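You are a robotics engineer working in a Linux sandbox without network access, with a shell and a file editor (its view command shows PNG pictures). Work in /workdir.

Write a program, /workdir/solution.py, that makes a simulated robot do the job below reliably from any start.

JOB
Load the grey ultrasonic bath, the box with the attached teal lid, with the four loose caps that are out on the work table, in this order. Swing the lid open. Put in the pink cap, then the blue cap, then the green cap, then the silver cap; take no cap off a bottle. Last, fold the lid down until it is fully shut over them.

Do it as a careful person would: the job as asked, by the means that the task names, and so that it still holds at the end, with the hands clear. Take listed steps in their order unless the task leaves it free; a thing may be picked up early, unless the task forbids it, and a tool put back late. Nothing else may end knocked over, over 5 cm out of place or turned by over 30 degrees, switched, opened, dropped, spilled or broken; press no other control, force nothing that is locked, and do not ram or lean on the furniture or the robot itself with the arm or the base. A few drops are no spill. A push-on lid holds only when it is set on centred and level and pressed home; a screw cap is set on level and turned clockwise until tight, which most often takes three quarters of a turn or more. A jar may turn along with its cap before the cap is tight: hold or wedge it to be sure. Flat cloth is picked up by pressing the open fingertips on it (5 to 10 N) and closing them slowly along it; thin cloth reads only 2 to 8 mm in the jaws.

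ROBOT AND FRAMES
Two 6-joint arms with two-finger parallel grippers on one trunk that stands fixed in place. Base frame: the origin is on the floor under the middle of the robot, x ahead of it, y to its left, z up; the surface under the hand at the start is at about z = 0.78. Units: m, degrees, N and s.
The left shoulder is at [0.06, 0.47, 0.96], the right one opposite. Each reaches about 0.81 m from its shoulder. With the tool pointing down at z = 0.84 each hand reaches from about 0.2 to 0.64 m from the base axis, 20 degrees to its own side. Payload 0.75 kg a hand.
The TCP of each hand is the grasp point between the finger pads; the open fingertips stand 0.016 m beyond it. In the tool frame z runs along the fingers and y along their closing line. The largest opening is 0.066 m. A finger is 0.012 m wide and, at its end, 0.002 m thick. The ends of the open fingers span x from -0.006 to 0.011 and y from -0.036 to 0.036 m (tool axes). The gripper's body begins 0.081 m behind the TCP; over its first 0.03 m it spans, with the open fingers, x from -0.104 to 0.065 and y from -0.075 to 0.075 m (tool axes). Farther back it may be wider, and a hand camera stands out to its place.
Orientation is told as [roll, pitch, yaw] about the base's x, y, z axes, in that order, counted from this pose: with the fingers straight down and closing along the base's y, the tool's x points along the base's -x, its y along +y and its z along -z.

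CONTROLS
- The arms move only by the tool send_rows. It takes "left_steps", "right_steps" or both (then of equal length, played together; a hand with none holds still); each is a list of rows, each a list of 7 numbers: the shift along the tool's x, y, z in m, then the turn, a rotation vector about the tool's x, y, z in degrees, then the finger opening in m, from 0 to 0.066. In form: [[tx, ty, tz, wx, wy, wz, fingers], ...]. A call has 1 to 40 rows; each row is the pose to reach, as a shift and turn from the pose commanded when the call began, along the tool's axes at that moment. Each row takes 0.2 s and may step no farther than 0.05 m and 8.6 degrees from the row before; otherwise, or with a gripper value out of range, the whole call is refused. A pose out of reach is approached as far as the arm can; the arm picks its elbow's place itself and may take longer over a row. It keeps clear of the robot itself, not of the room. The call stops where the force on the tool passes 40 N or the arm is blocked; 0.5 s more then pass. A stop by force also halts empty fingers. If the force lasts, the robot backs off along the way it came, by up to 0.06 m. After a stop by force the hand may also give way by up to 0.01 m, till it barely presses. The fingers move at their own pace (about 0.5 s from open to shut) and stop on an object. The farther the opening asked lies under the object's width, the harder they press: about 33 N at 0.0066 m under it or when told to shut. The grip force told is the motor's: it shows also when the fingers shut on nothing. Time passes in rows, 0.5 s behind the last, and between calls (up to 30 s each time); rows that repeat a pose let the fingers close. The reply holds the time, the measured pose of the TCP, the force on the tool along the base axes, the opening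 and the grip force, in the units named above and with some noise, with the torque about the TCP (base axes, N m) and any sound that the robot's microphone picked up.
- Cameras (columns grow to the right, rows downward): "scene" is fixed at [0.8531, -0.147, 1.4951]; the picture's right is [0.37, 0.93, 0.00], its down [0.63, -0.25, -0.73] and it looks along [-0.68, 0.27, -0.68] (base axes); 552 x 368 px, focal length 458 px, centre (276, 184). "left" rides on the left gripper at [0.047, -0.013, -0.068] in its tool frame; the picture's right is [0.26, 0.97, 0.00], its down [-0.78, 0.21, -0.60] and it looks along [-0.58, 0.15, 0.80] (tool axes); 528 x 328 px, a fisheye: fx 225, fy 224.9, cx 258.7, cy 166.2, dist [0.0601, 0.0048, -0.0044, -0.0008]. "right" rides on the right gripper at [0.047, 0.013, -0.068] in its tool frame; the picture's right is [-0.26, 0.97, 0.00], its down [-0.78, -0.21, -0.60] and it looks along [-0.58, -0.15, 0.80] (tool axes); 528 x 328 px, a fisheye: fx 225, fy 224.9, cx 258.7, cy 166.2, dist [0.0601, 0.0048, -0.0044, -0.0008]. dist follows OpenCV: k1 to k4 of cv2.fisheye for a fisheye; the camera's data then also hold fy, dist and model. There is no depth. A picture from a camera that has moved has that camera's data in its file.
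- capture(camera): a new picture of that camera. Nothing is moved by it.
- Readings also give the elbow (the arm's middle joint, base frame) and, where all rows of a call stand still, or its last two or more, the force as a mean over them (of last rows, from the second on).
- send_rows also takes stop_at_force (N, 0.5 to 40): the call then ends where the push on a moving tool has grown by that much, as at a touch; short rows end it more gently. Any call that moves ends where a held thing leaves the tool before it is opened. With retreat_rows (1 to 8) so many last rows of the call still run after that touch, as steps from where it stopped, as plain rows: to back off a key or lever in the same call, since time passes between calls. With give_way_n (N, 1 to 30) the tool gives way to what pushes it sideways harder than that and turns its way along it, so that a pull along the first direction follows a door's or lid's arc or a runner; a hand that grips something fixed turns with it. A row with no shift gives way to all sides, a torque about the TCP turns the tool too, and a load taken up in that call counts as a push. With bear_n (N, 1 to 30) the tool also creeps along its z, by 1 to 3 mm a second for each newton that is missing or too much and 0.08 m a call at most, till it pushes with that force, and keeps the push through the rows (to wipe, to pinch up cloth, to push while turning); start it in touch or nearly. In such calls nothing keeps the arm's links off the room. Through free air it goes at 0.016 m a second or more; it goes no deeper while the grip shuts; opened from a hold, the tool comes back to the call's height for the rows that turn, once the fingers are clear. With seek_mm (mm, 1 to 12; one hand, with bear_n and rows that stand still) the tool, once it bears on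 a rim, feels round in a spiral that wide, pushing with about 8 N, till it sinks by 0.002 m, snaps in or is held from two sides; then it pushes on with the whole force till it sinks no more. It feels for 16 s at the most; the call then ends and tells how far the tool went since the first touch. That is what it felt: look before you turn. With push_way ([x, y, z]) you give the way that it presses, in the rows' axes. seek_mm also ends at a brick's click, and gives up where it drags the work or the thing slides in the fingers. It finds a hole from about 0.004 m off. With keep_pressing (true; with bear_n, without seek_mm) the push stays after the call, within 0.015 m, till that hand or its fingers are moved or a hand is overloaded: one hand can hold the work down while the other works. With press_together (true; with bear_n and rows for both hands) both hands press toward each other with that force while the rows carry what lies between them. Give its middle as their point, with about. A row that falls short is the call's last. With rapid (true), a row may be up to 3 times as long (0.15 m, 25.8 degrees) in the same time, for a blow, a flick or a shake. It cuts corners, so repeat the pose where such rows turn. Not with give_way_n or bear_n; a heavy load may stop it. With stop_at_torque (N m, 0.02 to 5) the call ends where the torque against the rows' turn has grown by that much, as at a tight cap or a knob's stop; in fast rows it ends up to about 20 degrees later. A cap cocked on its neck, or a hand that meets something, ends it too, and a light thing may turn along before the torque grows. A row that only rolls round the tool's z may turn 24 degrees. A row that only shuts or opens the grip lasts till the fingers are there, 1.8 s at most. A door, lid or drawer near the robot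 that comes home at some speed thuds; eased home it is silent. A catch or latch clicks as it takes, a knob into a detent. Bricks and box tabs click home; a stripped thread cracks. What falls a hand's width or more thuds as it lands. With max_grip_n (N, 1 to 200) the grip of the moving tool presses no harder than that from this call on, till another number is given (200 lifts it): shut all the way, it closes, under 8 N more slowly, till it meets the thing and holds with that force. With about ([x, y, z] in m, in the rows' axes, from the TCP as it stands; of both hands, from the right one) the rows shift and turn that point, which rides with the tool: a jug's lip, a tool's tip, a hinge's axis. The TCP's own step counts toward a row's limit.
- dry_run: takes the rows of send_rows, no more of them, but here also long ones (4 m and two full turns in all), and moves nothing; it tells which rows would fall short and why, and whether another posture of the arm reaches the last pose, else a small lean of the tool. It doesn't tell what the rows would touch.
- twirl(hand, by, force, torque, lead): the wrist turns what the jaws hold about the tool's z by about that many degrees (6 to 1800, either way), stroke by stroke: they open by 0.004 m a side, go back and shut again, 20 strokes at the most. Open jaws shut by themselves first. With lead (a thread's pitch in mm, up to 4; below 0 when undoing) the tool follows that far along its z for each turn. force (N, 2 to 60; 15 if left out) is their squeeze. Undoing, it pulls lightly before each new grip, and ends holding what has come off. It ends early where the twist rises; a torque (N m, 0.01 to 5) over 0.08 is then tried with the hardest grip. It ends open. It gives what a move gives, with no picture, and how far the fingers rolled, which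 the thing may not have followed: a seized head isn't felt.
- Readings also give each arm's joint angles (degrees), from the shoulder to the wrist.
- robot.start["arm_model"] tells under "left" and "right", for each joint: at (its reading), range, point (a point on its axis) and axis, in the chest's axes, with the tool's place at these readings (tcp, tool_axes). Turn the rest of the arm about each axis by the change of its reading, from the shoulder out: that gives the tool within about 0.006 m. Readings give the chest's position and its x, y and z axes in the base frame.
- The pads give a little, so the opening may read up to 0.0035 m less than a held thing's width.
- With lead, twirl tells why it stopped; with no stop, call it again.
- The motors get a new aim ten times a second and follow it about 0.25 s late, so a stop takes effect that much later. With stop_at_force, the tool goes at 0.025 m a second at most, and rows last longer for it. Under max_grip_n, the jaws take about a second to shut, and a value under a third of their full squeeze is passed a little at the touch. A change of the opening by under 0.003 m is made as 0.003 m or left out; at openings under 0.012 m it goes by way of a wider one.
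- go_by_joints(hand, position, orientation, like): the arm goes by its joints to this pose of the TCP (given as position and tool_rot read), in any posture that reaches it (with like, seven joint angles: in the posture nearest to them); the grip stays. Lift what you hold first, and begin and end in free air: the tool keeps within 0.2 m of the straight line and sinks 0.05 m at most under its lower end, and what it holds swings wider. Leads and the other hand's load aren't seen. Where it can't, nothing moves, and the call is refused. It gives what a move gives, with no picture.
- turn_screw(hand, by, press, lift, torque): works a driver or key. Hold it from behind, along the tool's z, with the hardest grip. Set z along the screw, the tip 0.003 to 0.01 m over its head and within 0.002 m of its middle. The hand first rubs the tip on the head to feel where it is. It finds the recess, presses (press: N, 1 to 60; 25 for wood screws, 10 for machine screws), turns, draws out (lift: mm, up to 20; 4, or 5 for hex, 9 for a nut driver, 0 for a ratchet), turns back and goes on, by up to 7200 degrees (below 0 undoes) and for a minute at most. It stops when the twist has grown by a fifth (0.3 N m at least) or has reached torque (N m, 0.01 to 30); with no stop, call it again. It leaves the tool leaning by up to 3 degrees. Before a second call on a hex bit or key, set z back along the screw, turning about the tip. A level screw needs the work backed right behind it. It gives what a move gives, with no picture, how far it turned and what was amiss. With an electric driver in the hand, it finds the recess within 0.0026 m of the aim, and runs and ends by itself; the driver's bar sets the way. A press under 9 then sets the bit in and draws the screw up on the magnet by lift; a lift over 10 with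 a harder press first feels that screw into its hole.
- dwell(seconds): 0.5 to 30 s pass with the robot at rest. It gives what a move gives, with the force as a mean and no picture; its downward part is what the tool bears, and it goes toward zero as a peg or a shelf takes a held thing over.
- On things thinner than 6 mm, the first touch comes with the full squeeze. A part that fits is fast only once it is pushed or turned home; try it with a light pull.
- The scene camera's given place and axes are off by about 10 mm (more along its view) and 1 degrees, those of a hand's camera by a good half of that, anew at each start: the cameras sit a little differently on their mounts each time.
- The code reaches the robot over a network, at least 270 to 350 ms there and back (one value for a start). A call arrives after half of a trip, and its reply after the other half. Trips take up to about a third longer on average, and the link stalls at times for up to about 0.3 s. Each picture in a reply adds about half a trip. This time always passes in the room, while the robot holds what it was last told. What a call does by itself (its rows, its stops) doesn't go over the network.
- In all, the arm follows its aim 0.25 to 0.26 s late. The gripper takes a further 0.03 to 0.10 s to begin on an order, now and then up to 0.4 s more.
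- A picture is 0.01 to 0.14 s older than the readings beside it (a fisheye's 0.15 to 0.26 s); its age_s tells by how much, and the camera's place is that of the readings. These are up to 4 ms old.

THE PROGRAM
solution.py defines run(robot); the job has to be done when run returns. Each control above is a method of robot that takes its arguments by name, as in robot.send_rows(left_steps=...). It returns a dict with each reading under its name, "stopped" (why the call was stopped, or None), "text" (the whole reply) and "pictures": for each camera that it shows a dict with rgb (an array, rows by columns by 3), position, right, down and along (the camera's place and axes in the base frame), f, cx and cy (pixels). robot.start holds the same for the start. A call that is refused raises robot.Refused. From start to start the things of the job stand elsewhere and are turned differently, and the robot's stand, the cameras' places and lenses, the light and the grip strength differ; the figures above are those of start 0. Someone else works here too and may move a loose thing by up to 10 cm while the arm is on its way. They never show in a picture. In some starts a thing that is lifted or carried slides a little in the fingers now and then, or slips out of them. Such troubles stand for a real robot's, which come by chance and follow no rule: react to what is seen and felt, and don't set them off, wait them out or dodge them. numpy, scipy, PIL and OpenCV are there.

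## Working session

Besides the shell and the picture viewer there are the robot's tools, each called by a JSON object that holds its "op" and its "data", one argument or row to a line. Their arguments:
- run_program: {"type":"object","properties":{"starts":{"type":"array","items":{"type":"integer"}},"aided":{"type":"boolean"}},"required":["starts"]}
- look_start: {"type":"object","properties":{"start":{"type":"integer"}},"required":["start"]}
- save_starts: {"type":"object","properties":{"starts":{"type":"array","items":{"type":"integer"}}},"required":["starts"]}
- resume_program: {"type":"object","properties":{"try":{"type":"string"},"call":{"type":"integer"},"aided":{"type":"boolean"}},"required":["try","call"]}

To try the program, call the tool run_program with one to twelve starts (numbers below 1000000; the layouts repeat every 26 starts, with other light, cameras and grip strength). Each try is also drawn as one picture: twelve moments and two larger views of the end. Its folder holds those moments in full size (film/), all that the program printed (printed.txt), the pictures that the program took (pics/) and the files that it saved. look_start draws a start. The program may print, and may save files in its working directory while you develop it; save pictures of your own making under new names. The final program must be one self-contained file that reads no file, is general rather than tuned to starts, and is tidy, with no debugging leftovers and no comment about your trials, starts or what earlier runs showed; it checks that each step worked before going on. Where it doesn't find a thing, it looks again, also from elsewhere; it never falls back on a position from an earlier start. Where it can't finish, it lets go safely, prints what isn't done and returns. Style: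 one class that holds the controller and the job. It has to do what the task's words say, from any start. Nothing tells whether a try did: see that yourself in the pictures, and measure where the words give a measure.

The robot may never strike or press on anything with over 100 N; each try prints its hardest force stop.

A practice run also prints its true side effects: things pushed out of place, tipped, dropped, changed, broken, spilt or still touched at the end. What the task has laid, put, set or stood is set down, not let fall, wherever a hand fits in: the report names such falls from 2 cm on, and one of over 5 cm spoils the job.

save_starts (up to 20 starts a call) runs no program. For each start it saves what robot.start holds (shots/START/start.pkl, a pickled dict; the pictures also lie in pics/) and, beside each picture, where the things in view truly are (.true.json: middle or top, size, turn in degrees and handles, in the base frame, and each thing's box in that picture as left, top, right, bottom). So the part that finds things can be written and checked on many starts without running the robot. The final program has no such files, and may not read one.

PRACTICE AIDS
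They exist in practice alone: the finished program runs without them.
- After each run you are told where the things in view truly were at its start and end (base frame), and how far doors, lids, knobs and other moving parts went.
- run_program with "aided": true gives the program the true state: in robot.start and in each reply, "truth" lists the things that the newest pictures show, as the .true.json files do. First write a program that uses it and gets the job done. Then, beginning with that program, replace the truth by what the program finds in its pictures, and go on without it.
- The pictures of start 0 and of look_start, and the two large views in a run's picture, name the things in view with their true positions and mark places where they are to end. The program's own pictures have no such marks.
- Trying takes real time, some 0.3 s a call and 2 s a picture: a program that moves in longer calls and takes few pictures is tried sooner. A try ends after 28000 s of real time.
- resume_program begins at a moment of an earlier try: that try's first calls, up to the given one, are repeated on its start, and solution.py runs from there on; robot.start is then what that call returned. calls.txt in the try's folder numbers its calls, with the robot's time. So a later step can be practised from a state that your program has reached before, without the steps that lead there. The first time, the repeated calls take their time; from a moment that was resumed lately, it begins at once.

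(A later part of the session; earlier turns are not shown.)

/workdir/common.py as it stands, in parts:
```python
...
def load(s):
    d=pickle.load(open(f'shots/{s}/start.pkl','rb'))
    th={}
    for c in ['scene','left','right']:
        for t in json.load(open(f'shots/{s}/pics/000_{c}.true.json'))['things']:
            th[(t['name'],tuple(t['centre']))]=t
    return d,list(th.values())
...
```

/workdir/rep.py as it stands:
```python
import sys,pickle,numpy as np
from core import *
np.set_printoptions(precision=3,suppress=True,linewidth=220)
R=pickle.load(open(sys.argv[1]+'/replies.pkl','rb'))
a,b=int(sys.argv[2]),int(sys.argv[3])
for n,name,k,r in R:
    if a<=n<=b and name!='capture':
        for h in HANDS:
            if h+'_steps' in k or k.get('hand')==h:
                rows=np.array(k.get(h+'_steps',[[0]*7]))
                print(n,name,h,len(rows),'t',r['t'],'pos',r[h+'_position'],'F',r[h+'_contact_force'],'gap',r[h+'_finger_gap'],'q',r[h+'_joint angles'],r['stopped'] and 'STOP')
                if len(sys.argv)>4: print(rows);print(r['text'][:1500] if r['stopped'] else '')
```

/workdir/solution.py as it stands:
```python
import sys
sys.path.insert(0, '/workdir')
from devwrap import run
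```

{"op": "run_program", "data": {
  "starts": [46,72,98,124,93,119,88,114,50,102,49,94],
  "aided": false
}}

```text
start 46: the program ran to its end; ended at 517 s after 208 calls; force stops 0; side effects: none; picture: runs/022_start46/film.png
truly, at the start (base frame, m): bath lid middle [0.416, 0.094, 0.903], turned to -0.0 degrees (shut 0.0, open 100.0); spray cap middle [0.54, 0.2, 0.794], turned -90.0 degrees; spray cap middle [0.495, -0.1, 0.794], turned -68.0 degrees; spray cap middle [0.46, 0.2, 0.794], turned -90.0 degrees; roll-on cap middle [0.43, -0.1, 0.794], turned -90.0 degrees; bath start button middle [0.374, 0.152, 0.836], slid to -0.0 (shut 0.0, open 0.003); ultrasonic bath middle [0.416, 0.089, 0.842], turned -180.0 degrees; ultrasonic bath cord middle [0.495, -0.087, 0.79]
truly, at the end (base frame, m): bath lid middle [0.416, 0.093, 0.903], turned to -0.0 degrees (shut 0.0, open 100.0); spray cap middle [0.438, 0.074, 0.849], turned -99.0 degrees; bath top [0.416, 0.091, 0.835], turned -180.0 degrees; spray cap middle [0.384, 0.076, 0.849], turned 113.0 degrees; spray cap middle [0.453, 0.1, 0.849], turned 109.0 degrees; roll-on cap middle [0.392, 0.113, 0.849], turned 67.0 degrees; bath start button middle [0.374, 0.151, 0.836], slid to -0.0 (shut 0.0, open 0.003); ultrasonic bath middle [0.416, 0.088, 0.842], turned -180.0 degrees
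truly, parts that move: bath lid turns from 0 (shut) to 100 (open) degrees: -0 at the start, -0 to 98.8 on the way, -0 at the end; bath start button slides from 0 (shut) to 3 (open) mm: -0 at the start, -0 to -0 on the way, -0 at the end
202 heard: thud
The four caps are in the bath and its lid is shut.
calls 208 t 517.0 real 538 cpu 60 {'go_by_joints': 2, 'send_rows': 345, 'capture': 59}

start 72: the program ran to its end; ended at 494 s after 189 calls; force stops 0; side effects: none; picture: runs/022_start72/film.png
truly, at the start (base frame, m): bath lid middle [0.416, 0.094, 0.903], turned to -0.0 degrees (shut 0.0, open 100.0); spray cap middle [0.54, 0.2, 0.794], turned -90.0 degrees; spray cap middle [0.495, -0.1, 0.794], turned -68.0 degrees; spray cap middle [0.46, 0.2, 0.794], turned -90.0 degrees; roll-on cap middle [0.43, -0.1, 0.794], turned -90.0 degrees; bath start button middle [0.374, 0.152, 0.836], slid to -0.0 (shut 0.0, open 0.003); ultrasonic bath middle [0.416, 0.089, 0.842], turned -180.0 degrees; ultrasonic bath cord middle [0.495, -0.087, 0.79]
truly, at the end (base frame, m): bath lid middle [0.416, 0.093, 0.903], turned to -0.0 degrees (shut 0.0, open 100.0); spray cap middle [0.43, 0.07, 0.849], turned -119.0 degrees; bath top [0.416, 0.092, 0.835], turned -180.0 degrees; spray cap middle [0.386, 0.07, 0.849], turned -157.0 degrees; spray cap middle [0.453, 0.102, 0.849], turned -119.0 degrees; roll-on cap middle [0.406, 0.104, 0.849], turned 118.0 degrees; bath start button middle [0.374, 0.152, 0.836], slid to -0.0 (shut 0.0, open 0.003); ultrasonic bath middle [0.416, 0.089, 0.842], turned -180.0 degrees
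truly, parts that move: bath lid turns from 0 (shut) to 100 (open) degrees: -0 at the start, -0 to 100 on the way, -0 at the end; bath start button slides from 0 (shut) to 3 (open) mm: -0 at the start, -0 to -0 on the way, -0 at the end
183 heard: thud
The four caps are in the bath and its lid is shut.
calls 189 t 493.5 real 496 cpu 54 {'go_by_joints': 2, 'send_rows': 313, 'capture': 58}

start 98: the program ran to its end; ended at 508 s after 190 calls; force stops 0; side effects: none; picture: runs/022_start98/film.png
truly, at the start (base frame, m): bath lid middle [0.416, 0.094, 0.903], turned to -0.0 degrees (shut 0.0, open 100.0); spray cap middle [0.54, 0.2, 0.794], turned -90.0 degrees; spray cap middle [0.495, -0.1, 0.794], turned -68.0 degrees; spray cap middle [0.46, 0.2, 0.794], turned -90.0 degrees; roll-on cap middle [0.43, -0.1, 0.794], turned -90.0 degrees; bath start button middle [0.374, 0.152, 0.836], slid to -0.0 (shut 0.0, open 0.003); ultrasonic bath middle [0.416, 0.089, 0.842], turned -180.0 degrees; ultrasonic bath cord middle [0.495, -0.087, 0.79]
truly, at the end (base frame, m): bath lid middle [0.416, 0.093, 0.903], turned to -0.0 degrees (shut 0.0, open 100.0); spray cap middle [0.443, 0.075, 0.849], turned -88.0 degrees; bath top [0.416, 0.092, 0.835], turned -180.0 degrees; spray cap middle [0.393, 0.077, 0.849], turned 113.0 degrees; spray cap middle [0.438, 0.099, 0.849], turned 117.0 degrees; roll-on cap middle [0.38, 0.12, 0.843], turned 7.0 degrees; bath start button middle [0.374, 0.151, 0.836], slid to -0.0 (shut 0.0, open 0.003); ultrasonic bath middle [0.416, 0.089, 0.842], turned -180.0 degrees
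truly, parts that move: bath lid turns from 0 (shut) to 100 (open) degrees: -0 at the start, -0 to 100 on the way, -0 at the end; bath start button slides from 0 (shut) to 3 (open) mm: -0 at the start, -0 to -0 on the way, -0 at the end
184 heard: thud
The four caps are in the bath and its lid is shut.
calls 190 t 507.9 real 521 cpu 61 {'go_by_joints': 2, 'send_rows': 327, 'capture': 59}

start 124: the program ran to its end; ended at 596 s after 224 calls; force stops 0; side effects: none; picture: runs/022_start124/film.png
truly, at the start (base frame, m): bath lid middle [0.416, 0.094, 0.903], turned to -0.0 degrees (shut 0.0, open 100.0); spray cap middle [0.54, 0.2, 0.794], turned -90.0 degrees; spray cap middle [0.495, -0.1, 0.794], turned -68.0 degrees; spray cap middle [0.46, 0.2, 0.794], turned -90.0 degrees; roll-on cap middle [0.43, -0.1, 0.794], turned -90.0 degrees; bath start button middle [0.374, 0.152, 0.836], slid to -0.0 (shut 0.0, open 0.003); ultrasonic bath middle [0.416, 0.089, 0.842], turned -180.0 degrees; ultrasonic bath cord middle [0.495, -0.087, 0.79]
truly, at the end (base frame, m): bath lid middle [0.416, 0.093, 0.903], turned to -0.0 degrees (shut 0.0, open 100.0); spray cap middle [0.438, 0.077, 0.849], turned -98.0 degrees; bath top [0.416, 0.091, 0.835], turned -180.0 degrees; spray cap middle [0.388, 0.079, 0.849], turned 112.0 degrees; spray cap middle [0.441, 0.104, 0.849], turned 108.0 degrees; roll-on cap middle [0.384, 0.116, 0.849], turned 113.0 degrees; bath start button middle [0.374, 0.151, 0.836], slid to -0.0 (shut 0.0, open 0.003); ultrasonic bath middle [0.416, 0.088, 0.842], turned -180.0 degrees
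truly, parts that move: bath lid turns from 0 (shut) to 100 (open) degrees: -0 at the start, -0 to 100 on the way, -0 at the end; bath start button slides from 0 (shut) to 3 (open) mm: -0 at the start, -0 to -0 on the way, -0 at the end
The four caps are in the bath and its lid is shut.
calls 224 t 595.8 real 608 cpu 96 {'go_by_joints': 2, 'send_rows': 378, 'capture': 65}

start 93: the program ran to its end; ended at 520 s after 207 calls; force stops 0; side effects: none; picture: runs/022_start93/film.png
truly, at the start (base frame, m): bath lid middle [0.506, 0.031, 0.903], turned to -0.0 degrees (shut 0.0, open 100.0); spray cap middle [0.54, 0.15, 0.794], turned -90.0 degrees; spray cap middle [0.5, -0.15, 0.794], turned -90.0 degrees; spray cap middle [0.46, 0.15, 0.794], turned -90.0 degrees; roll-on cap middle [0.43, -0.15, 0.794], turned -90.0 degrees; ultrasonic bath middle [0.506, 0.026, 0.842], turned -174.0 degrees; ultrasonic bath cord middle [0.518, -0.158, 0.792]
truly, at the end (base frame, m): bath lid middle [0.506, 0.031, 0.903], turned to -0.0 degrees (shut 0.0, open 100.0); spray cap middle [0.534, 0.013, 0.849], turned -105.0 degrees; bath top [0.506, 0.029, 0.835], turned -174.0 degrees; spray cap middle [0.486, 0.007, 0.849], turned 121.0 degrees; spray cap middle [0.495, 0.036, 0.849], turned -91.0 degrees; roll-on cap middle [0.53, 0.045, 0.849], turned -171.0 degrees
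truly, parts that move: bath lid turns from 0 (shut) to 100 (open) degrees: -0 at the start, -0 to 100 on the way, -0 at the end; bath start button slides from 0 (shut) to 3 (open) mm: -0 at the start, -0 to -0 on the way, -0 at the end
The four caps are in the bath and its lid is shut.
calls 207 t 519.6 real 524 cpu 60 {'go_by_joints': 3, 'send_rows': 333, 'capture': 56}

start 119: the program ran to its end; ended at 716 s after 269 calls; force stops 0; side effects: none; picture: runs/022_start119/film.png
truly, at the start (base frame, m): bath lid middle [0.506, 0.031, 0.903], turned to -0.0 degrees (shut 0.0, open 100.0); spray cap middle [0.54, 0.15, 0.794], turned -90.0 degrees; spray cap middle [0.5, -0.15, 0.794], turned -90.0 degrees; spray cap middle [0.46, 0.15, 0.794], turned -90.0 degrees; roll-on cap middle [0.43, -0.15, 0.794], turned -90.0 degrees; bath start button middle [0.458, 0.084, 0.836], slid to -0.0 (shut 0.0, open 0.003); ultrasonic bath middle [0.506, 0.026, 0.842], turned -174.0 degrees; ultrasonic bath cord middle [0.518, -0.158, 0.792]
truly, at the end (base frame, m): bath lid middle [0.514, -0.04, 0.962], turned to 97.6 degrees (shut 0.0, open 100.0); spray cap middle [0.522, 0.018, 0.849], turned -71.0 degrees; spray cap middle [0.479, 0.004, 0.849], turned -62.0 degrees; spray cap middle [0.555, 0.02, 0.849], turned -74.0 degrees; roll-on cap middle [0.341, 0.156, 0.794], turned -122.0 degrees
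truly, parts that move: bath lid turns from 0 (shut) to 100 (open) degrees: -0 at the start, -0 to 97.6 on the way, 97.6 at the end; bath start button slides from 0 (shut) to 3 (open) mm: -0 at the start, -0 to -0 on the way, -0 at the end
132 left hand out of reach, approached as far as the arm can: row 1 (row 1: the arm can't take that pose
Stopped: the silver cap could not be brought into the tank. Not done: put in the silver cap, check the load, shut the lid, clear the hands.
calls 269 t 716.3 real 721 cpu 127 {'go_by_joints': 2, 'send_rows': 454, 'capture': 61}

start 88: the program ran to its end; ended at 516 s after 192 calls; force stops 0; side effects: none; picture: runs/022_start88/film.png
truly, at the start (base frame, m): bath lid middle [0.509, 0.045, 0.903], turned to -0.0 degrees (shut 0.0, open 100.0); spray cap middle [0.54, 0.2, 0.794], turned -90.0 degrees; spray cap middle [0.5, -0.1, 0.794], turned -90.0 degrees; spray cap middle [0.46, 0.2, 0.794], turned -90.0 degrees; roll-on cap middle [0.43, -0.1, 0.794], turned -90.0 degrees; bath start button middle [0.439, 0.032, 0.836], slid to -0.0 (shut 0.0, open 0.003); ultrasonic bath middle [0.514, 0.043, 0.842], turned -116.0 degrees; ultrasonic bath cord middle [0.55, -0.183, 0.795]
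truly, at the end (base frame, m): bath lid middle [0.511, 0.041, 0.903], turned to -0.0 degrees (shut 0.0, open 100.0)
truly, parts that move: bath lid turns from 0 (shut) to 100 (open) degrees: -0 at the start, -0 to 98.6 on the way, -0 at the end; bath start button slides from 0 (shut) to 3 (open) mm: -0 at the start, -0 to -0 on the way, -0 at the end
185 heard: thud
The four caps are in the bath and its lid is shut.
calls 192 t 516.2 real 541 cpu 68 {'go_by_joints': 2, 'send_rows': 343, 'capture': 57}

start 114: the program ran to its end; ended at 572 s after 210 calls; force stops 0; side effects: none; picture: runs/022_start114/film.png
truly, at the start (base frame, m): bath lid middle [0.509, 0.045, 0.903], turned to -0.0 degrees (shut 0.0, open 100.0); spray cap middle [0.54, 0.2, 0.794], turned -90.0 degrees; spray cap middle [0.5, -0.1, 0.794], turned -90.0 degrees; spray cap middle [0.46, 0.2, 0.794], turned -90.0 degrees; roll-on cap middle [0.43, -0.1, 0.794], turned -90.0 degrees; bath start button middle [0.439, 0.032, 0.836], slid to -0.0 (shut 0.0, open 0.003); ultrasonic bath middle [0.514, 0.043, 0.842], turned -116.0 degrees; ultrasonic bath cord middle [0.55, -0.183, 0.795]
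truly, at the end (base frame, m): bath lid middle [0.51, 0.043, 0.903], turned to -0.0 degrees (shut 0.0, open 100.0)
truly, parts that move: bath lid turns from 0 (shut) to 100 (open) degrees: -0 at the start, -0 to 100 on the way, -0 at the end; bath start button slides from 0 (shut) to 3 (open) mm: -0 at the start, -0 to -0 on the way, -0 at the end
The four caps are in the bath and its lid is shut.
calls 210 t 571.9 real 590 cpu 79 {'go_by_joints': 2, 'send_rows': 372, 'capture': 62}

start 50: the program ran to its end; ended at 507 s after 189 calls; force stops 3, the hardest at 40 N; side effects: none; picture: runs/022_start50/film.png
truly, at the start (base frame, m): bath lid middle [0.546, 0.043, 0.903], turned to -0.0 degrees (shut 0.0, open 100.0); spray cap middle [0.49, 0.2, 0.794], turned -90.0 degrees; spray cap middle [0.45, -0.1, 0.794], turned -90.0 degrees; spray cap middle [0.41, 0.2, 0.794], turned -90.0 degrees; roll-on cap middle [0.38, -0.1, 0.794], turned -90.0 degrees; bath start button middle [0.493, -0.006, 0.836], slid to -0.0 (shut 0.0, open 0.003); ultrasonic bath middle [0.551, 0.043, 0.842], turned -84.0 degrees; ultrasonic bath cord middle [0.602, -0.149, 0.818]
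truly, at the end (base frame, m): bath lid middle [0.547, 0.043, 0.903], turned to -0.0 degrees (shut 0.0, open 100.0); spray cap middle [0.564, 0.064, 0.849], turned -28.0 degrees; bath top [0.548, 0.043, 0.835], turned -83.0 degrees; spray cap middle [0.572, 0.015, 0.849], turned -77.0 degrees; spray cap middle [0.544, 0.036, 0.849], turned 113.0 degrees; roll-on cap middle [0.537, 0.062, 0.849], turned -50.0 degrees
truly, parts that move: bath lid turns from 0 (shut) to 100 (open) degrees: -0 at the start, -0 to 96.5 on the way, -0 at the end; bath start button slides from 0 (shut) to 3 (open) mm: -0 at the start, -0 to -0 on the way, -0 at the end
stopped 178 stopped in row 4 (right hand): the force on the tool passed its limit at 40 N (the reading
stopped 179 stopped in row 3 (right hand): the force on the tool passed its limit at 40 N (the reading
stopped 180 stopped in row 3 (right hand): the force on the tool passed its limit at 40 N (the reading
182 heard: thud
The four caps are in the bath and its lid is shut.
calls 189 t 506.7 real 491 cpu 51 {'go_by_joints': 3, 'send_rows': 333, 'capture': 53}

start 102: the program ran to its end; ended at 516 s after 191 calls; force stops 3, the hardest at 40 N; side effects: none; picture: runs/022_start102/film.png
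truly, at the start (base frame, m): bath lid middle [0.546, 0.043, 0.903], turned to -0.0 degrees (shut 0.0, open 100.0); spray cap middle [0.49, 0.2, 0.794], turned -90.0 degrees; spray cap middle [0.45, -0.1, 0.794], turned -90.0 degrees; spray cap middle [0.41, 0.2, 0.794], turned -90.0 degrees; roll-on cap middle [0.38, -0.1, 0.794], turned -90.0 degrees; bath start button middle [0.493, -0.006, 0.836], slid to -0.0 (shut 0.0, open 0.003); ultrasonic bath middle [0.551, 0.043, 0.842], turned -84.0 degrees; ultrasonic bath cord middle [0.602, -0.149, 0.818]
truly, at the end (base frame, m): bath lid middle [0.546, 0.044, 0.903], turned to -0.0 degrees (shut 0.0, open 100.0); spray cap middle [0.567, 0.036, 0.849], turned -15.0 degrees; bath top [0.548, 0.044, 0.835], turned -83.0 degrees; spray cap middle [0.564, 0.069, 0.849], turned -46.0 degrees; spray cap middle [0.569, -0.008, 0.849], turned -121.0 degrees; roll-on cap middle [0.535, 0.063, 0.849], turned -23.0 degrees
truly, parts that move: bath lid turns from 0 (shut) to 100 (open) degrees: -0 at the start, -0 to 97.8 on the way, -0 at the end; bath start button slides from 0 (shut) to 3 (open) mm: -0 at the start, -0 to -0 on the way, -0 at the end
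stopped 180 stopped in row 3 (right hand): the force on the tool passed its limit at 40 N (the reading
stopped 181 stopped in row 3 (right hand): the force on the tool passed its limit at 40 N (the reading
stopped 182 stopped in row 3 (right hand): the force on the tool passed its limit at 40 N (the reading
184 heard: thud
The four caps are in the bath and its lid is shut.
calls 191 t 515.9 real 512 cpu 51 {'go_by_joints': 3, 'send_rows': 341, 'capture': 60}

start 49: the program ran to its end; ended at 485 s after 177 calls; force stops 0; side effects: none; picture: runs/022_start49/film.png
truly, at the start (base frame, m): bath lid middle [0.435, -0.038, 0.903], turned to -0.0 degrees (shut 0.0, open 100.0); spray cap middle [0.49, 0.15, 0.794], turned -90.0 degrees; spray cap middle [0.45, -0.15, 0.794], turned -90.0 degrees; spray cap middle [0.41, 0.15, 0.794], turned -90.0 degrees; roll-on cap middle [0.38, -0.15, 0.794], turned -90.0 degrees; bath start button middle [0.404, 0.026, 0.836], slid to -0.0 (shut 0.0, open 0.003); ultrasonic bath middle [0.434, -0.043, 0.842], turned 170.0 degrees; ultrasonic bath cord middle [0.468, -0.151, 0.796]
truly, at the end (base frame, m): bath lid middle [0.435, -0.039, 0.903], turned to -0.0 degrees (shut 0.0, open 100.0); bath top [0.435, -0.04, 0.835], turned 170.0 degrees; ultrasonic bath cord middle [0.468, -0.151, 0.796]
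truly, parts that move: bath lid turns from 0 (shut) to 100 (open) degrees: -0 at the start, -0 to 100 on the way, -0 at the end; bath start button slides from 0 (shut) to 3 (open) mm: -0 at the start, -0 to -0 on the way, -0 at the end
The four caps are in the bath and its lid is shut.
calls 177 t 485.1 real 484 cpu 63 {'go_by_joints': 3, 'send_rows': 306, 'capture': 53}

start 94: the program ran to its end; ended at 467 s after 178 calls; force stops 0; side effects: none; picture: runs/022_start94/film.png
truly, at the start (base frame, m): bath lid middle [0.404, -0.028, 0.903], turned to -0.0 degrees (shut 0.0, open 100.0); spray cap middle [0.49, 0.1, 0.794], turned -90.0 degrees; spray cap middle [0.45, -0.2, 0.794], turned -90.0 degrees; spray cap middle [0.41, 0.1, 0.794], turned -90.0 degrees; roll-on cap middle [0.38, -0.2, 0.794], turned -90.0 degrees; bath start button middle [0.437, -0.091, 0.836], slid to -0.0 (shut 0.0, open 0.003); ultrasonic bath middle [0.404, -0.023, 0.842], turned -8.0 degrees; ultrasonic bath cord middle [0.554, -0.128, 0.791]
truly, at the end (base frame, m): bath lid middle [0.404, -0.028, 0.903], turned to -0.0 degrees (shut 0.0, open 100.0); bath top [0.404, -0.026, 0.835], turned -8.0 degrees
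truly, parts that move: bath lid turns from 0 (shut) to 100 (open) degrees: -0 at the start, -0 to 100 on the way, -0 at the end; bath start button slides from 0 (shut) to 3 (open) mm: -0 at the start, -0 to -0 on the way, -0 at the end
The four caps are in the bath and its lid is shut.
calls 178 t 466.6 real 476 cpu 64 {'go_by_joints': 2, 'send_rows': 296, 'capture': 51}
```

```bash
cd /workdir && cp old/core_v6.py solution.py; cat tr.sh; grep -n "load_cap(silver" runs/022_start119/trace.txt; awk '/load_cap\(silver/{f=1} f' runs/022_start119/trace.txt | sed 's/ [pbg]L\?T\?(0[^)]*)//g; s/\(pink\|blue\|green\):0.[0-9]*//g; s/[+-]((pink\|blue\|green),[^)]*)//g; s/  */ /g' | cut -c1-230 | head -150
```

```text
#!/bin/bash
# short trace: no plan/grip details
grep -v "plan_put\|plan_pick\|  = \(True\|left\|right\)$\|cap_stays.*True\|grip(.*0.06\|put_cap\|deliver\|pick_cap\|= \[\[" $1/trace.txt | sed 's/ [pbgs]L\?T\?(0[^)]*)//g; s/\(pink\|blue\|green\|silver\):0.00//g; s/  */ /g' | cut -c1-${2:-200}
164: 135  322.8 load_cap(silver)
 135 322.8 load_cap(silver)
 135 322.8 set_lid(1.6930, fn)
 136 328.8 plan_put(left, silver) = <left c=10.2 [0.022, -0.008, 0.007, 1.788, 0.105, -0.153, 0.02]> [1.6s]
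 136 328.8 plan_pick(left, silver, 0.1045) = <left c=22.1 [-0.603, -0.891, 0.029, 0.148]> [1.2s]
 136 328.8 plan_put(left, silver, [[0.008, -0.0, 0.011], [-0.778, 0.0, -0.628]], None) = <left c=27.1 [0.01, 0.001, 0.012, -1.162, -0.566, 0.256, 0.311]> [1.6s]
 136 328.8 plan_put(right, silver) = <right c=124.9 [0.044, -0.021, 0.003, -3.056, 0.949, 0.025, 0.959]> [1.2s]
 136 328.8 plan_pick(right, silver, 0.9492) = <right c=1.6 [-1.649, 0.733, -0.0, 0.009]> [0.5s]
 136 328.8 plan_put(right, silver) = <right c=0.0 [0.341, 0.174, 0.001, 1.087, -0.781, 0.002, 0.291]> [0.5s]
 136 328.8 plan_pick(right, silver, -0.7807) = <right c=0.9 [1.626, -0.702, 0.0, 0.0]> [0.5s]
 136 328.8 plan_put(right, silver, [[0.008, -0.0, 0.012], [-0.646, 0.0, -0.763]], left) = <right c=0.1 [0.342, 0.164, 0.001, 1.063, -0.71, -0.002, 0.904]> [0.5s]
 136 328.8 plan_put(left, silver) = <left c=12.1 [0.014, -0.003, 0.004, 1.804, 0.091, -0.247, 0.042]> [1.6s]
 136 328.8 plan_pick(left, silver, 0.0910) = <left c=0.0 [1.306, 0.082, -0.0, 0.002]> [0.5s]
 136 328.8 plan_put(left, silver, [[0.004, 0.0, 0.013], [0.082, -0.0, -0.997]], None) = <left c=11.4 [0.02, -0.005, 0.01, 1.81, 0.133, -0.148, 0.042]> [1.6s]
 136 328.8 plan_transfer(silver, True) = [<right c=0.9 [1.626, -0.702, 0.0, 0.0]> <right c=0.1 [0.342, 0.164, 0.001, 1.063, -0.71, -0.002, 0.904]> total 19.4] [11.1s]
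 136 328.8 pick_cap(silver, <right c=0.9 [1.626, -0.702, 0.0, 0.0]>)
 138 344.4 look[40] right ['lid', 'silver'] bath(0.5061,0.0371,-172.7) lid 96.4 s(0.434,-0.141) | +(lid,0.33,2.5) +(silver,0.88,1.8) silver:0.47
 138 344.4 cap_stays(silver, right, True) = True [0.4s]
 139 347.6 reach right -> True calls 1 miss [ 1. -0.5 -0.7]
 140 347.6 look[41] right ['lid', 'silver'] bath(0.5064,0.0373,-172.7) lid 96.4 s(0.434,-0.141) | +(lid,0.22,1.6) +(silver,0.83,1.2) silver:0.59
 140 347.6 cap_stays(silver, right, False) = True [0.4s]
 141 350.3 reach right -> True calls 1 miss [ 0. -0.5 -0.8]
 142 352.6 grip(right, 0.0000) = 0.0161 [0.0s]
 143 354.4 = [[0.007, 0.0, 0.012], [-0.643, -0.0, -0.766]]
 143 354.4 deliver(silver, <right c=0.1 [0.342, 0.164, 0.001, 1.063, -0.71, -0.002, 0.904]>, [[0.007, 0.0, 0.012], [-0.643, -0.0, -0.766]])
 143 354.4 put_cap(silver, <right c=0.1 [0.342, 0.164, 0.001, 1.063, -0.71, -0.002, 0.904]>)
 145 362.0 look[42] scene ['', 'lid', 'pink'] bath(0.5063,0.0373,-172.6) lid 96.4 | +(lid,0.99,0.2) +(pink,0.75,0.0) +(,0.46,0.2) 
 146 362.0 look[43] right [] bath(0.5063,0.0373,-172.6) lid 96.4 | -None 
 146 362.0 bath_stays(right) = True [0.4s]
 148 367.3 reach right -> True calls 2 miss [-0.5 -0.3 -0.9]
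 149 369.3 reach right -> True calls 1 miss [-0.7 0.2 0. ]
 150 371.2 reach right -> True calls 1 miss [ 0.2 -0.1 -0.8]
 151 372.6 grip(right, 0.0240) = 0.0240 [0.0s]
 152 375.1 = True
 153 376.6 grip(right, 0.0660) = 0.0660 [0.0s]
 154 376.6 look[44] right [] bath(0.5063,0.0373,-172.6) lid 96.4 s(0.343,0.163) | -None silver:0.09
 154 376.6 confirm_cap(silver)
 156 380.5 look[45] right [] bath(0.5063,0.0373,-172.6) lid 96.4 s(0.343,0.163) | -None silver:0.24
 158 388.6 look[46] right ['silver'] bath(0.5063,0.0373,-172.6) lid 96.4 s(0.342,0.163) | -None +(silver,0.71,0.6) silver:0.61
 158 388.6 set_lid(1.6930, fn)
 159 396.3 plan_put(left, silver) = <left c=10.8 [0.022, -0.006, 0.009, 1.81, 0.13, -0.149, 0.029]> [1.6s]
 159 396.3 plan_pick(left, silver, 0.1300) = <left c=0.0 [1.32, 0.117, 0.0, 0.001]> [0.5s]
 159 396.3 plan_put(left, silver, [[0.003, -0.0, 0.013], [0.117, 0.0, -0.993]], None) = <left c=12.0 [0.014, -0.003, 0.006, 1.795, 0.113, -0.188, 0.056]> [1.5s]
 159 396.3 plan_put(right, silver) = <right c=124.2 [0.049, -0.017, 0.002, 3.011, 0.817, -0.156, 0.991]> [1.2s]
 159 396.3 plan_pick(right, silver, 0.8169) = <right c=4.2 [-2.203, 0.621, 0.007, 0.638]> [0.3s]
 159 396.3 plan_transfer(silver, True) = [<left c=0.0 [1.32, 0.117, 0.0, 0.001]> <left c=12.0 [0.014, -0.003, 0.006, 1.795, 0.113, -0.188, 0.056]> total 12.0] [5.1s]
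 159 396.3 pick_cap(silver, <left c=0.0 [1.32, 0.117, 0.0, 0.001]>)
 161 405.4 look[47] left ['silver'] bath(0.5063,0.0373,-172.6) lid 96.4 s(0.340,0.163) | -None -(silver,0.38,1.1) +(silver,0.62,0.3) silver:0.67
 161 405.4 cap_stays(silver, left, True) = True [0.4s]
 167 417.3 reach left -> False calls 6 miss [ 6.1 -2.9 -5.9]
 168 419.1 set_lid(1.6930, fn)
 169 423.0 plan_put(left, silver) = <left c=11.6 [0.022, -0.007, 0.009, 1.817, 0.149, -0.133, 0.409]> [1.5s]
 169 423.0 plan_pick(left, silver, 0.1493) = <left c=0.0 [-1.829, 0.135, -0.0, 0.0]> [0.4s]
 169 423.0 plan_put(left, silver, [[0.003, 0.0, 0.013], [0.135, -0.0, -0.991]], None) = <left c=12.2 [0.014, -0.004, 0.005, 1.828, 0.132, -0.158, 0.218]> [1.4s]
 169 423.0 plan_put(right, silver) = <right c=124.1 [0.044, -0.02, 0.003, -3.088, 0.95, 0.053, 0.995]> [1.1s]
 169 423.0 plan_pick(right, silver, 0.9502) = <right c=3.6 [-2.188, 0.732, 0.042, 0.964]> [0.3s]
 169 423.0 plan_transfer(silver, True) = [<left c=0.0 [-1.829, 0.135, -0.0, 0.0]> <left c=12.2 [0.014, -0.004, 0.005, 1.828, 0.132, -0.158, 0.218]> total 12.2] [4.7s]
 169 423.0 pick_cap(silver, <left c=0.0 [-1.829, 0.135, -0.0, 0.0]>)
 171 431.8 look[48] left ['silver'] bath(0.5062,0.0374,-172.6) lid 96.4 s(0.340,0.161) | -None +(silver,0.71,3.8) silver:0.59
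 171 431.8 cap_stays(silver, left, True) = True [0.3s]
 177 443.6 reach left -> False calls 6 miss [ 4. -5.7 -6.3]
 178 445.4 set_lid(1.6930, fn)
 179 449.4 plan_put(left, silver) = <left c=10.9 [0.023, -0.007, 0.007, 1.715, 0.105, -0.153, 0.087]> [1.6s]
 179 449.4 plan_pick(left, silver, 0.1053) = <left c=0.2 [-0.241, 0.095, -0.001, 0.01]> [0.5s]
 179 449.4 plan_put(left, silver, [[0.003, 0.0, 0.013], [0.095, -0.0, -0.996]], None) = <left c=12.6 [0.017, -0.004, 0.011, 1.739, 0.129, -0.159, 0.064]> [1.5s]
 179 449.4 plan_put(right, silver) = <right c=125.9 [0.035, -0.019, 0.001, 3.142, 0.891, -0.157, 1.0]> [1.1s]
 179 449.4 plan_pick(right, silver, 0.8911) = <right c=5.8 [-2.238, 0.674, -0.045, 0.939]> [0.3s]
 179 449.4 plan_transfer(silver, True) = [<left c=0.2 [-0.241, 0.095, -0.001, 0.01]> <left c=12.6 [0.017, -0.004, 0.011, 1.739, 0.129, -0.159, 0.064]> total 12.9] [5.0s]
 179 449.4 pick_cap(silver, <left c=0.2 [-0.241, 0.095, -0.001, 0.01]>)
 181 457.9 look[49] left ['silver'] bath(0.5062,0.0374,-172.6) lid 96.4 s(0.340,0.162) | -None +(silver,0.71,0.2) silver:0.60
 181 457.9 cap_stays(silver, left, True) = True [0.3s]
 187 469.8 reach left -> False calls 6 miss [ 5.2 -3.8 -6.3]
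 188 471.7 set_lid(1.6930, fn)
 189 474.9 plan_put(left, silver) = <left c=11.3 [0.024, -0.006, 0.007, 1.756, 0.125, -0.143, 0.132]> [1.6s]
 189 474.9 plan_pick(left, silver, 0.1251) = <left c=0.4 [2.785, 0.037, 0.002, 0.078]> [0.4s]
 189 474.9 plan_put(left, silver, [[0.004, -0.0, 0.013], [0.037, 0.0, -0.999]], None) = <left c=13.5 [0.019, -0.005, 0.011, 1.796, 0.126, -0.186, 0.403]> [1.5s]
 189 474.9 plan_put(right, silver) = <right c=125.9 [0.038, -0.021, 0.005, 0.104, -0.931, -0.078, 0.692]> [1.1s]
 189 474.9 plan_pick(right, silver, -0.9314) = <right c=2.6 [0.91, -0.841, 0.002, 0.554]> [0.3s]
 189 474.9 plan_transfer(silver, True) = [<left c=0.4 [2.785, 0.037, 0.002, 0.078]> <left c=13.5 [0.019, -0.005, 0.011, 1.796, 0.126, -0.186, 0.403]> total 13.9] [4.9s]
 189 474.9 pick_cap(silver, <left c=0.4 [2.785, 0.037, 0.002, 0.078]>)
 191 486.5 look[50] left ['silver'] bath(0.5063,0.0373,-172.6) lid 96.4 s(0.341,0.162) | -None +(silver,0.71,2.9) silver:0.52
 191 486.5 cap_stays(silver, left, True) = True [0.4s]
 197 498.4 reach left -> False calls 6 miss [ 4.1 -5. -4.8]
 198 500.3 set_lid(1.6930, fn)
 199 506.9 plan_put(left, silver) = <left c=11.3 [0.018, -0.009, 0.008, 1.786, 0.105, -0.169, 0.032]> [1.5s]
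 199 506.9 plan_pick(left, silver, 0.1049) = <left c=3.2 [-2.65, 0.074, 0.001, 0.005]> [0.5s]
 199 506.9 plan_put(left, silver, [[0.004, -0.0, 0.013], [0.074, 0.0, -0.997]], None) = <left c=12.1 [0.02, -0.005, 0.009, 1.771, 0.146, -0.147, 0.306]> [1.4s]
 199 506.9 plan_put(right, silver) = <right c=125.9 [0.048, -0.017, 0.001, 3.068, 0.892, -0.11, 0.999]> [1.0s]
 199 506.9 plan_pick(right, silver, 0.8921) = <right c=5.5 [-2.2, 0.727, 0.027, 1.0]> [0.3s]
 199 506.9 plan_transfer(silver, True) = [<left c=3.2 [-2.65, 0.074, 0.001, 0.005]> <left c=12.1 [0.02, -0.005, 0.009, 1.771, 0.146, -0.147, 0.306]> total 15.3] [4.6s]
 199 506.9 pick_cap(silver, <left c=3.2 [-2.65, 0.074, 0.001, 0.005]>)
 201 517.0 look[51] left ['silver'] bath(0.5062,0.0374,-172.6) lid 96.4 s(0.340,0.162) | -None +(silver,0.75,6.2) silver:0.56
 201 517.0 cap_stays(silver, left, True) = True [0.3s]
 207 528.7 reach left -> False calls 6 miss [ 5.3 -5.6 -3.9]
 208 530.5 set_lid(1.6930, fn)
 209 536.0 plan_put(left, silver) = <left c=11.6 [0.021, -0.005, 0.011, 1.812, 0.142, -0.139, 0.025]> [1.4s]
 209 536.0 plan_pick(left, silver, 0.1419) = <left c=3.8 [0.535, 0.146, 0.001, 0.016]> [0.5s]
 209 536.0 plan_put(left, silver, [[0.003, -0.0, 0.013], [0.145, 0.0, -0.989]], None) = <left c=12.2 [0.023, -0.006, 0.006, 1.717, 0.133, -0.138, 0.453]> [1.4s]
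 209 536.0 plan_put(right, silver) = <right c=124.7 [0.044, -0.02, 0.005, -3.101, 0.944, 0.052, 1.0]> [1.1s]
 209 536.0 plan_pick(right, silver, 0.9437) = <right c=7.7 [-1.794, 0.744, 0.06, 0.033]> [0.3s]
 209 536.0 plan_transfer(silver, True) = [<left c=3.8 [0.535, 0.146, 0.001, 0.016]> <left c=12.2 [0.023, -0.006, 0.006, 1.717, 0.133, -0.138, 0.453]> total 16.0] [4.7s]
 209 536.0 pick_cap(silver, <left c=3.8 [0.535, 0.146, 0.001, 0.016]>)
 211 544.2 look[52] left ['silver'] bath(0.5060,0.0376,-172.6) lid 96.4 s(0.340,0.163) | -None +(silver,0.67,7.8) silver:0.43
 211 544.2 cap_stays(silver, left, True) = True [0.3s]
 217 556.4 reach left -> False calls 6 miss [ 6.4 -3.2 -4.8]
 218 558.2 set_lid(1.6930, fn)
 219 561.5 plan_put(left, silver) = <left c=13.1 [0.016, -0.004, 0.012, 1.801, 0.129, -0.169, 0.118]> [1.5s]
 219 561.5 plan_pick(left, silver, 0.1289) = <left c=4.6 [-1.148, -0.109, 0.012, 0.021]> [0.4s]
 219 561.5 plan_put(left, silver, [[0.005, -0.0, 0.013], [-0.109, 0.0, -0.994]], None) = <left c=13.7 [0.022, -0.006, 0.008, 1.814, 0.155, -0.136, 0.633]> [1.4s]
 219 561.5 plan_put(right, silver) = <right c=27.5 [0.005, -0.017, 0.011, 1.145, -0.478, -0.27, 0.621]> [1.1s]
 219 561.5 plan_pick(right, silver, -0.4776) = <right c=4.2 [1.159, -0.672, -0.005, 0.291]> [0.3s]
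 219 561.5 plan_put(right, silver, [[0.007, 0.0, 0.012], [-0.623, -0.0, -0.782]], None) = <right c=126.5 [0.05, -0.02, 0.006, -0.147, -0.767, 0.277, 0.98]> [1.1s]
 219 561.5 plan_transfer(silver, True) = [<left c=4.6 [-1.148, -0.109, 0.012, 0.021]> <left c=13.7 [0.022, -0.006, 0.008, 1.814, 0.155, -0.136, 0.633]> total 18.2] [5.9s]
 219 561.5 pick_cap(silver, <left c=4.6 [-1.148, -0.109, 0.012, 0.021]>)
 221 570.8 look[53] left ['silver'] bath(0.5061,0.0376,-172.6) lid 96.4 s(0.340,0.163) | -None +(silver,0.79,0.0) silver:0.49
 221 570.8 cap_stays(silver, left, True) = True [0.3s]
 227 582.6 reach left -> False calls 6 miss [ 4.7 -4.8 -4.9]
 228 584.5 set_lid(1.6930, fn)
 229 587.7 plan_put(left, silver) = <left c=10.7 [0.024, -0.007, 0.005, 1.716, 0.1, -0.13, 0.034]> [1.5s]
 229 587.7 plan_pick(left, silver, 0.0998) = <left c=4.9 [1.944, 0.213, 0.011, 0.042]> [0.5s]
 229 587.7 plan_put(left, silver, [[0.003, -0.0, 0.013], [0.211, 0.0, -0.977]], None) = <left c=12.1 [0.014, -0.006, 0.009, 1.795, 0.143, -0.145, 0.145]> [1.5s]
 229 587.7 plan_put(right, silver) = <right c=124.1 [0.049, -0.016, 0.002, 3.021, 0.865, -0.145, 1.0]> [1.2s]
 229 587.7 plan_pick(right, silver, 0.8654) = <right c=7.6 [-2.207, 0.724, -0.013, 1.0]> [0.3s]
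 229 587.7 plan_transfer(silver, True) = [<left c=4.9 [1.944, 0.213, 0.011, 0.042]> <left c=12.1 [0.014, -0.006, 0.009, 1.795, 0.143, -0.145, 0.145]> total 16.9] [5.0s]
 229 587.7 pick_cap(silver, <left c=4.9 [1.944, 0.213, 0.011, 0.042]>)
 231 597.5 look[54] left ['silver'] bath(0.5061,0.0375,-172.6) lid 96.4 s(0.339,0.163) | -None +(silver,0.75,3.6) silver:0.94
 231 597.5 cap_stays(silver, left, True) = True [0.4s]
 237 609.4 reach left -> False calls 6 miss [ 7.7 -3.7 -2. ]
 238 611.3 set_lid(1.6930, fn)
 239 616.1 plan_put(left, silver) = <left c=11.8 [0.018, -0.008, 0.009, 1.799, 0.107, -0.163, 0.038]> [1.5s]
 239 616.1 plan_pick(left, silver, 0.1075) = <left c=9.3 [3.142, 0.011, -0.0, 0.025]> [0.5s]
 239 616.1 plan_put(left, silver, [[0.004, 0.0, 0.013], [0.011, -0.0, -1.0]], None) = <left c=12.3 [0.024, -0.008, 0.005, 1.775, 0.11, -0.148, 0.465]> [1.5s]
 239 616.1 plan_put(right, silver) = <right c=125.4 [0.044, -0.018, 0.001, -3.13, 0.958, -0.141, 0.998]> [1.1s]
 239 616.1 plan_pick(right, silver, 0.9577) = <right c=9.2 [-1.777, 0.74, 0.061, 0.651]> [0.4s]
 239 616.1 plan_put(right, silver) = <right c=0.3 [0.338, 0.006, 0.001, 0.802, -0.31, -0.001, 0.39]> [0.5s]
 239 616.1 plan_pick(right, silver, -0.3096) = <right c=6.0 [1.055, -0.648, 0.002, 0.0]> [0.3s]
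 239 616.1 plan_put(right, silver, [[0.007, -0.0, 0.012], [-0.604, 0.0, -0.797]], left) = <right c=0.2 [0.35, 0.151, 0.001, 0.812, -0.667, 0.002, 0.912]> [0.4s]
 239 616.1 plan_put(left, silver) = <left c=12.0 [0.021, -0.006, 0.01, 1.784, 0.129, -0.169, 0.278]> [1.5s]
 239 616.1 plan_pick(left, silver, 0.1290) = <left c=9.2 [3.142, 0.078, -0.0, 0.0]> [0.5s]
 239 616.1 plan_put(left, silver, [[0.004, 0.0, 0.013], [0.078, -0.0, -0.997]], None) = <left c=11.0 [0.021, -0.006, 0.009, 1.806, 0.132, -0.148, 0.136]> [1.5s]
 239 616.1 plan_transfer(silver, True) = [<left c=9.3 [3.142, 0.011, -0.0, 0.025]> <left c=12.3 [0.024, -0.008, 0.005, 1.775, 0.11, -0.148, 0.465]> total 21.6] [9.7s]
 239 616.1 pick_cap(silver, <left c=9.3 [3.142, 0.011, -0.0, 0.025]>)
 241 632.0 look[55] left ['silver'] bath(0.5061,0.0375,-172.6) lid 96.4 s(0.340,0.163) | -None +(silver,0.88,0.2) silver:0.49
 241 632.0 cap_stays(silver, left, True) = True [0.4s]
 247 643.8 reach left -> False calls 6 miss [ 5.8 -4.4 -6. ]
 248 645.6 set_lid(1.6930, fn)
 249 652.0 plan_put(left, silver) = <left c=12.0 [0.015, -0.002, 0.003, 1.797, 0.1, -0.228, 0.17]> [1.5s]
 249 652.0 plan_pick(left, silver, 0.0998) = <left c=9.3 [-0.421, -0.057, -0.001, 0.0]> [0.5s]
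 249 652.0 plan_put(left, silver, [[0.004, 0.0, 0.013], [-0.056, -0.0, -0.998]], None) = <left c=14.8 [0.015, -0.003, 0.01, 1.806, 0.159, -0.16, 0.509]> [1.5s]
 249 652.0 plan_put(right, silver) = <right c=124.1 [0.049, -0.016, 0.002, 3.014, 0.919, -0.128, 0.981]> [1.2s]
 249 652.0 plan_pick(right, silver, 0.9191) = <right c=8.4 [-2.187, 0.734, 0.022, 1.0]> [0.3s]
```

```bash
cd /workdir && sed -n 150,164p runs/022_start119/trace.txt | cut -c1-330; python3 rep.py runs/022_start119 126 137; python3 rep.py runs/022_start119 132 132 v | cut -c1-600; python3 - <<'E'
import pickle
R=pickle.load(open('runs/022_start119/replies.pkl','rb'))
for n,name,k,r in R:
    if n==132: print(r['text']);print({a:b for a,b in r.items() if a!='text'})
E
grep -l "out of reach" runs/0[12]*/trace.txt
```

```text
 119  294.1   deliver(green, <left  c=10.7 [-0.044, 0.015, 0.003, 1.844, 0.321, -0.283, 0.232]>, [[0.003, -0.0, 0.013], [0.255, 0.0, -0.967]])
 119  294.1     put_cap(green, <left  c=10.7 [-0.044, 0.015, 0.003, 1.844, 0.321, -0.283, 0.232]>)
 121  298.4       look[37] scene ['blue', 'lid', 'pink'] bath(0.5059,0.0370,-172.7) lid 96.4 pT(0.523,0.023) bT(0.479,0.011) s(0.434,-0.142) | +(lid,0.71,0.1) +(pink,0.75,0.0) pink:0.79 +(blue,0.5,0.0) blue:0.70 silver:0.00
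 122  298.4       look[38] left ['blue', 'lid', 'pink'] bath(0.5059,0.0370,-172.7) lid 96.4 pT(0.523,0.024) bT(0.480,0.011) s(0.434,-0.142) | +(lid,0.28,0.1) +(pink,0.79,1.0) pink:0.94 +(blue,0.75,0.2) blue:0.89 silver:0.00
 122  298.4       bath_stays(left) = True [0.5s]
 124  304.1       reach left -> True calls 2 miss [ 0.4 -0.4 -1.3]
 126  307.9       reach left -> True calls 2 miss [ 1.2 -0.6  0.7]
 131  316.6       reach left -> True calls 5 miss [1.7 0.6 4.2]
 132  318.4          ## left hand out of reach, approached as far as the arm can: row 1 (row 1: the arm can't take that pose from this posture; short by 0.0 m and 3.0 degrees)
 132  318.4       grip(left, 0.0280) = 0.0275 [0.0s]
 133  321.2       = True
 134  322.8     grip(left, 0.0660) = 0.0656 [0.0s]
 135  322.8     look[39] left ['blue', 'green', 'lid', 'pink'] bath(0.5059,0.0370,-172.7) lid 96.4 pT(0.523,0.025) bT(0.480,0.011) gT(0.556,0.029) s(0.434,-0.142) | +(lid,0.26,0.3) +(pink,0.67,4.2) pink:0.90 +(blue,1.0,0.3) blue:0.92 +(green,0.96,0.2) green:0.85 silver:0.00
 135  322.8     confirm_cap(green)
 135  322.8 load_cap(silver)
126 send_rows left 4 t 307.9 pos [0.5387, 0.026, 0.8825] F [12.6, -12.8, -5.8] gap 0.0196 q [44.1, 51.1, 0.0, 46.4, -5.1, 57.6, 148.7] None
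127 send_rows left 6 t 310.0 pos [0.5447, 0.0231, 0.867] F [-20.3, 19.1, 3.9] gap 0.0196 q [43.9, 53.7, 0.0, 44.4, -4.9, 56.7, 148.7] None
128 send_rows left 4 t 311.6 pos [0.546, 0.0226, 0.8658] F [8.2, -7.6, 10.0] gap 0.0196 q [43.9, 53.8, 0.0, 44.6, -4.9, 56.0, 148.5] None
129 send_rows left 4 t 313.2 pos [0.5461, 0.0228, 0.8656] F [17.4, -14.6, 12.5] gap 0.0196 q [44.0, 53.8, 0.0, 44.6, -5.7, 56.0, 149.4] None
130 send_rows left 4 t 314.9 pos [0.5451, 0.0238, 0.8657] F [2.0, -0.3, 8.2] gap 0.0196 q [44.0, 53.8, 0.0, 44.5, -5.5, 56.5, 148.9] None
131 send_rows left 4 t 316.6 pos [0.5446, 0.0235, 0.8658] F [-5.1, 8.7, 7.7] gap 0.0196 q [43.9, 53.9, 0.0, 44.3, -4.8, 56.8, 148.3] None
132 send_rows left 2 t 318.4 pos [0.5469, 0.0251, 0.8674] F [-3.7, 4.8, -1.3] gap 0.0275 q [43.6, 53.7, 0.0, 44.4, -4.7, 56.6, 148.4] None
133 send_rows left 10 t 321.2 pos [0.505, 0.0455, 0.9657] F [19.4, -18.6, 0.4] gap 0.0275 q [45.2, 35.9, 0.0, 59.0, -5.7, 57.8, 150.0] None
134 send_rows left 2 t 322.8 pos [0.504, 0.0463, 0.9656] F [8.5, -9.5, -3.0] gap 0.0656 q [45.2, 35.9, 0.0, 59.0, -5.6, 58.2, 150.0] None
136 send_rows left 21 t 328.8 pos [0.2651, 0.4251, 1.0756] F [11.1, -3.0, 5.5] gap 0.0656 q [10.6, -29.8, 0.0, 115.0, 1.8, 92.5, 11.3] None
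137 send_rows right 18 t 344.4 pos [0.4217, -0.1949, 0.8502] F [-10.8, -6.5, 4.2] gap 0.035 q [22.6, 25.6, 0.0, 104.6, 47.5, 51.4, -106.5] None
132 send_rows left 2 t 318.4 pos [0.5469, 0.0251, 0.8674] F [-3.7, 4.8, -1.3] gap 0.0275 q [43.6, 53.7, 0.0, 44.4, -4.7, 56.6, 148.4] None
[[0.    0.    0.    0.    0.    0.    0.028]
 [0.    0.    0.    0.    0.    0.    0.028]]

t: 318.4
left_position: [0.5469, 0.0251, 0.8674]
left_tool_rot: [-18.0, 18.6, 100.1]
left_contact_force: [-3.7, 4.8, -1.3]
left_mean force: [1.61, -0.5, 0.16]
left_wrist_torque: [-0.27, -0.38, -0.05]
left_finger_gap: 0.0275
left_gripper_force: 0.1
left_joint angles: [43.6, 53.7, 0.0, 44.4, -4.7, 56.6, 148.4]
left_elbow: [0.2609, 0.279, 1.09]
left hand out of reach, approached as far as the arm can: row 1 (row 1: the arm can't take that pose from this posture; short by 0.0 m and 3.0 degrees)
right_position: [0.2781, -0.4213, 1.1004]
right_tool_rot: [0.1, -0.4, 0.1]
right_contact_force: [0.6, 0.4, 0.2]
right_mean force: [0.88, 0.09, 0.12]
right_wrist_torque: [-0.01, -0.01, -0.04]
right_finger_gap: 0.066
right_gripper_force: 0.1
right_joint angles: [12.6, -25.4, 0.0, 107.0, 0.0, 98.0, 12.4]
right_elbow: [-0.013, -0.4861, 1.2571]
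left joints allow a turn about the tool's z of: [320.0, -20.0]
chest position: [-0.0001, -0.0001, 0.9601]
chest axes: [[1.0, 0.0, 0.0], [0.0, 1.0, 0.0], [0.0, 0.0, 1.0]]
{'stopped': None, 't': 318.4, 'left_position': [0.5469, 0.0251, 0.8674], 'left_tool_rot': [-18.0, 18.6, 100.1], 'left_contact_force': [-3.7, 4.8, -1.3], 'left_mean force': [1.61, -0.5, 0.16], 'left_wrist_torque': [-0.27, -0.38, -0.05], 'left_finger_gap': 0.0275, 'left_gripper_force': 0.1, 'left_joint angles': [43.6, 53.7, 0.0, 44.4, -4.7, 56.6, 148.4], 'left_elbow': [0.2609, 0.279, 1.09], 'left hand out of reach, approached as far as the arm can': "row 1 (row 1: the arm can't take that pose from this posture; short by 0.0 m and 3.0 degrees)", 'right_position': [0.2781, -0.4213, 1.1004], 'right_tool_rot': [0.1, -0.4, 0.1], 'right_contact_force': [0.6, 0.4, 0.2], 'right_mean force': [0.88, 0.09, 0.12], 'right_wrist_torque': [-0.01, -0.01, -0.04], 'right_finger_gap': 0.066, 'right_gripper_force': 0.1, 'right_joint angles': [12.6, -25.4, 0.0, 107.0, 0.0, 98.0, 12.4], 'right_elbow': [-0.013, -0.4861, 1.2571], "left joints allow a turn about the tool's z of": [320.0, -20.0], 'chest position': [-0.0001, -0.0001, 0.9601], 'chest axes': [[1.0, 0.0, 0.0], [0.0, 1.0, 0.0], [0.0, 0.0, 1.0]]}
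runs/022_start119/trace.txt
```

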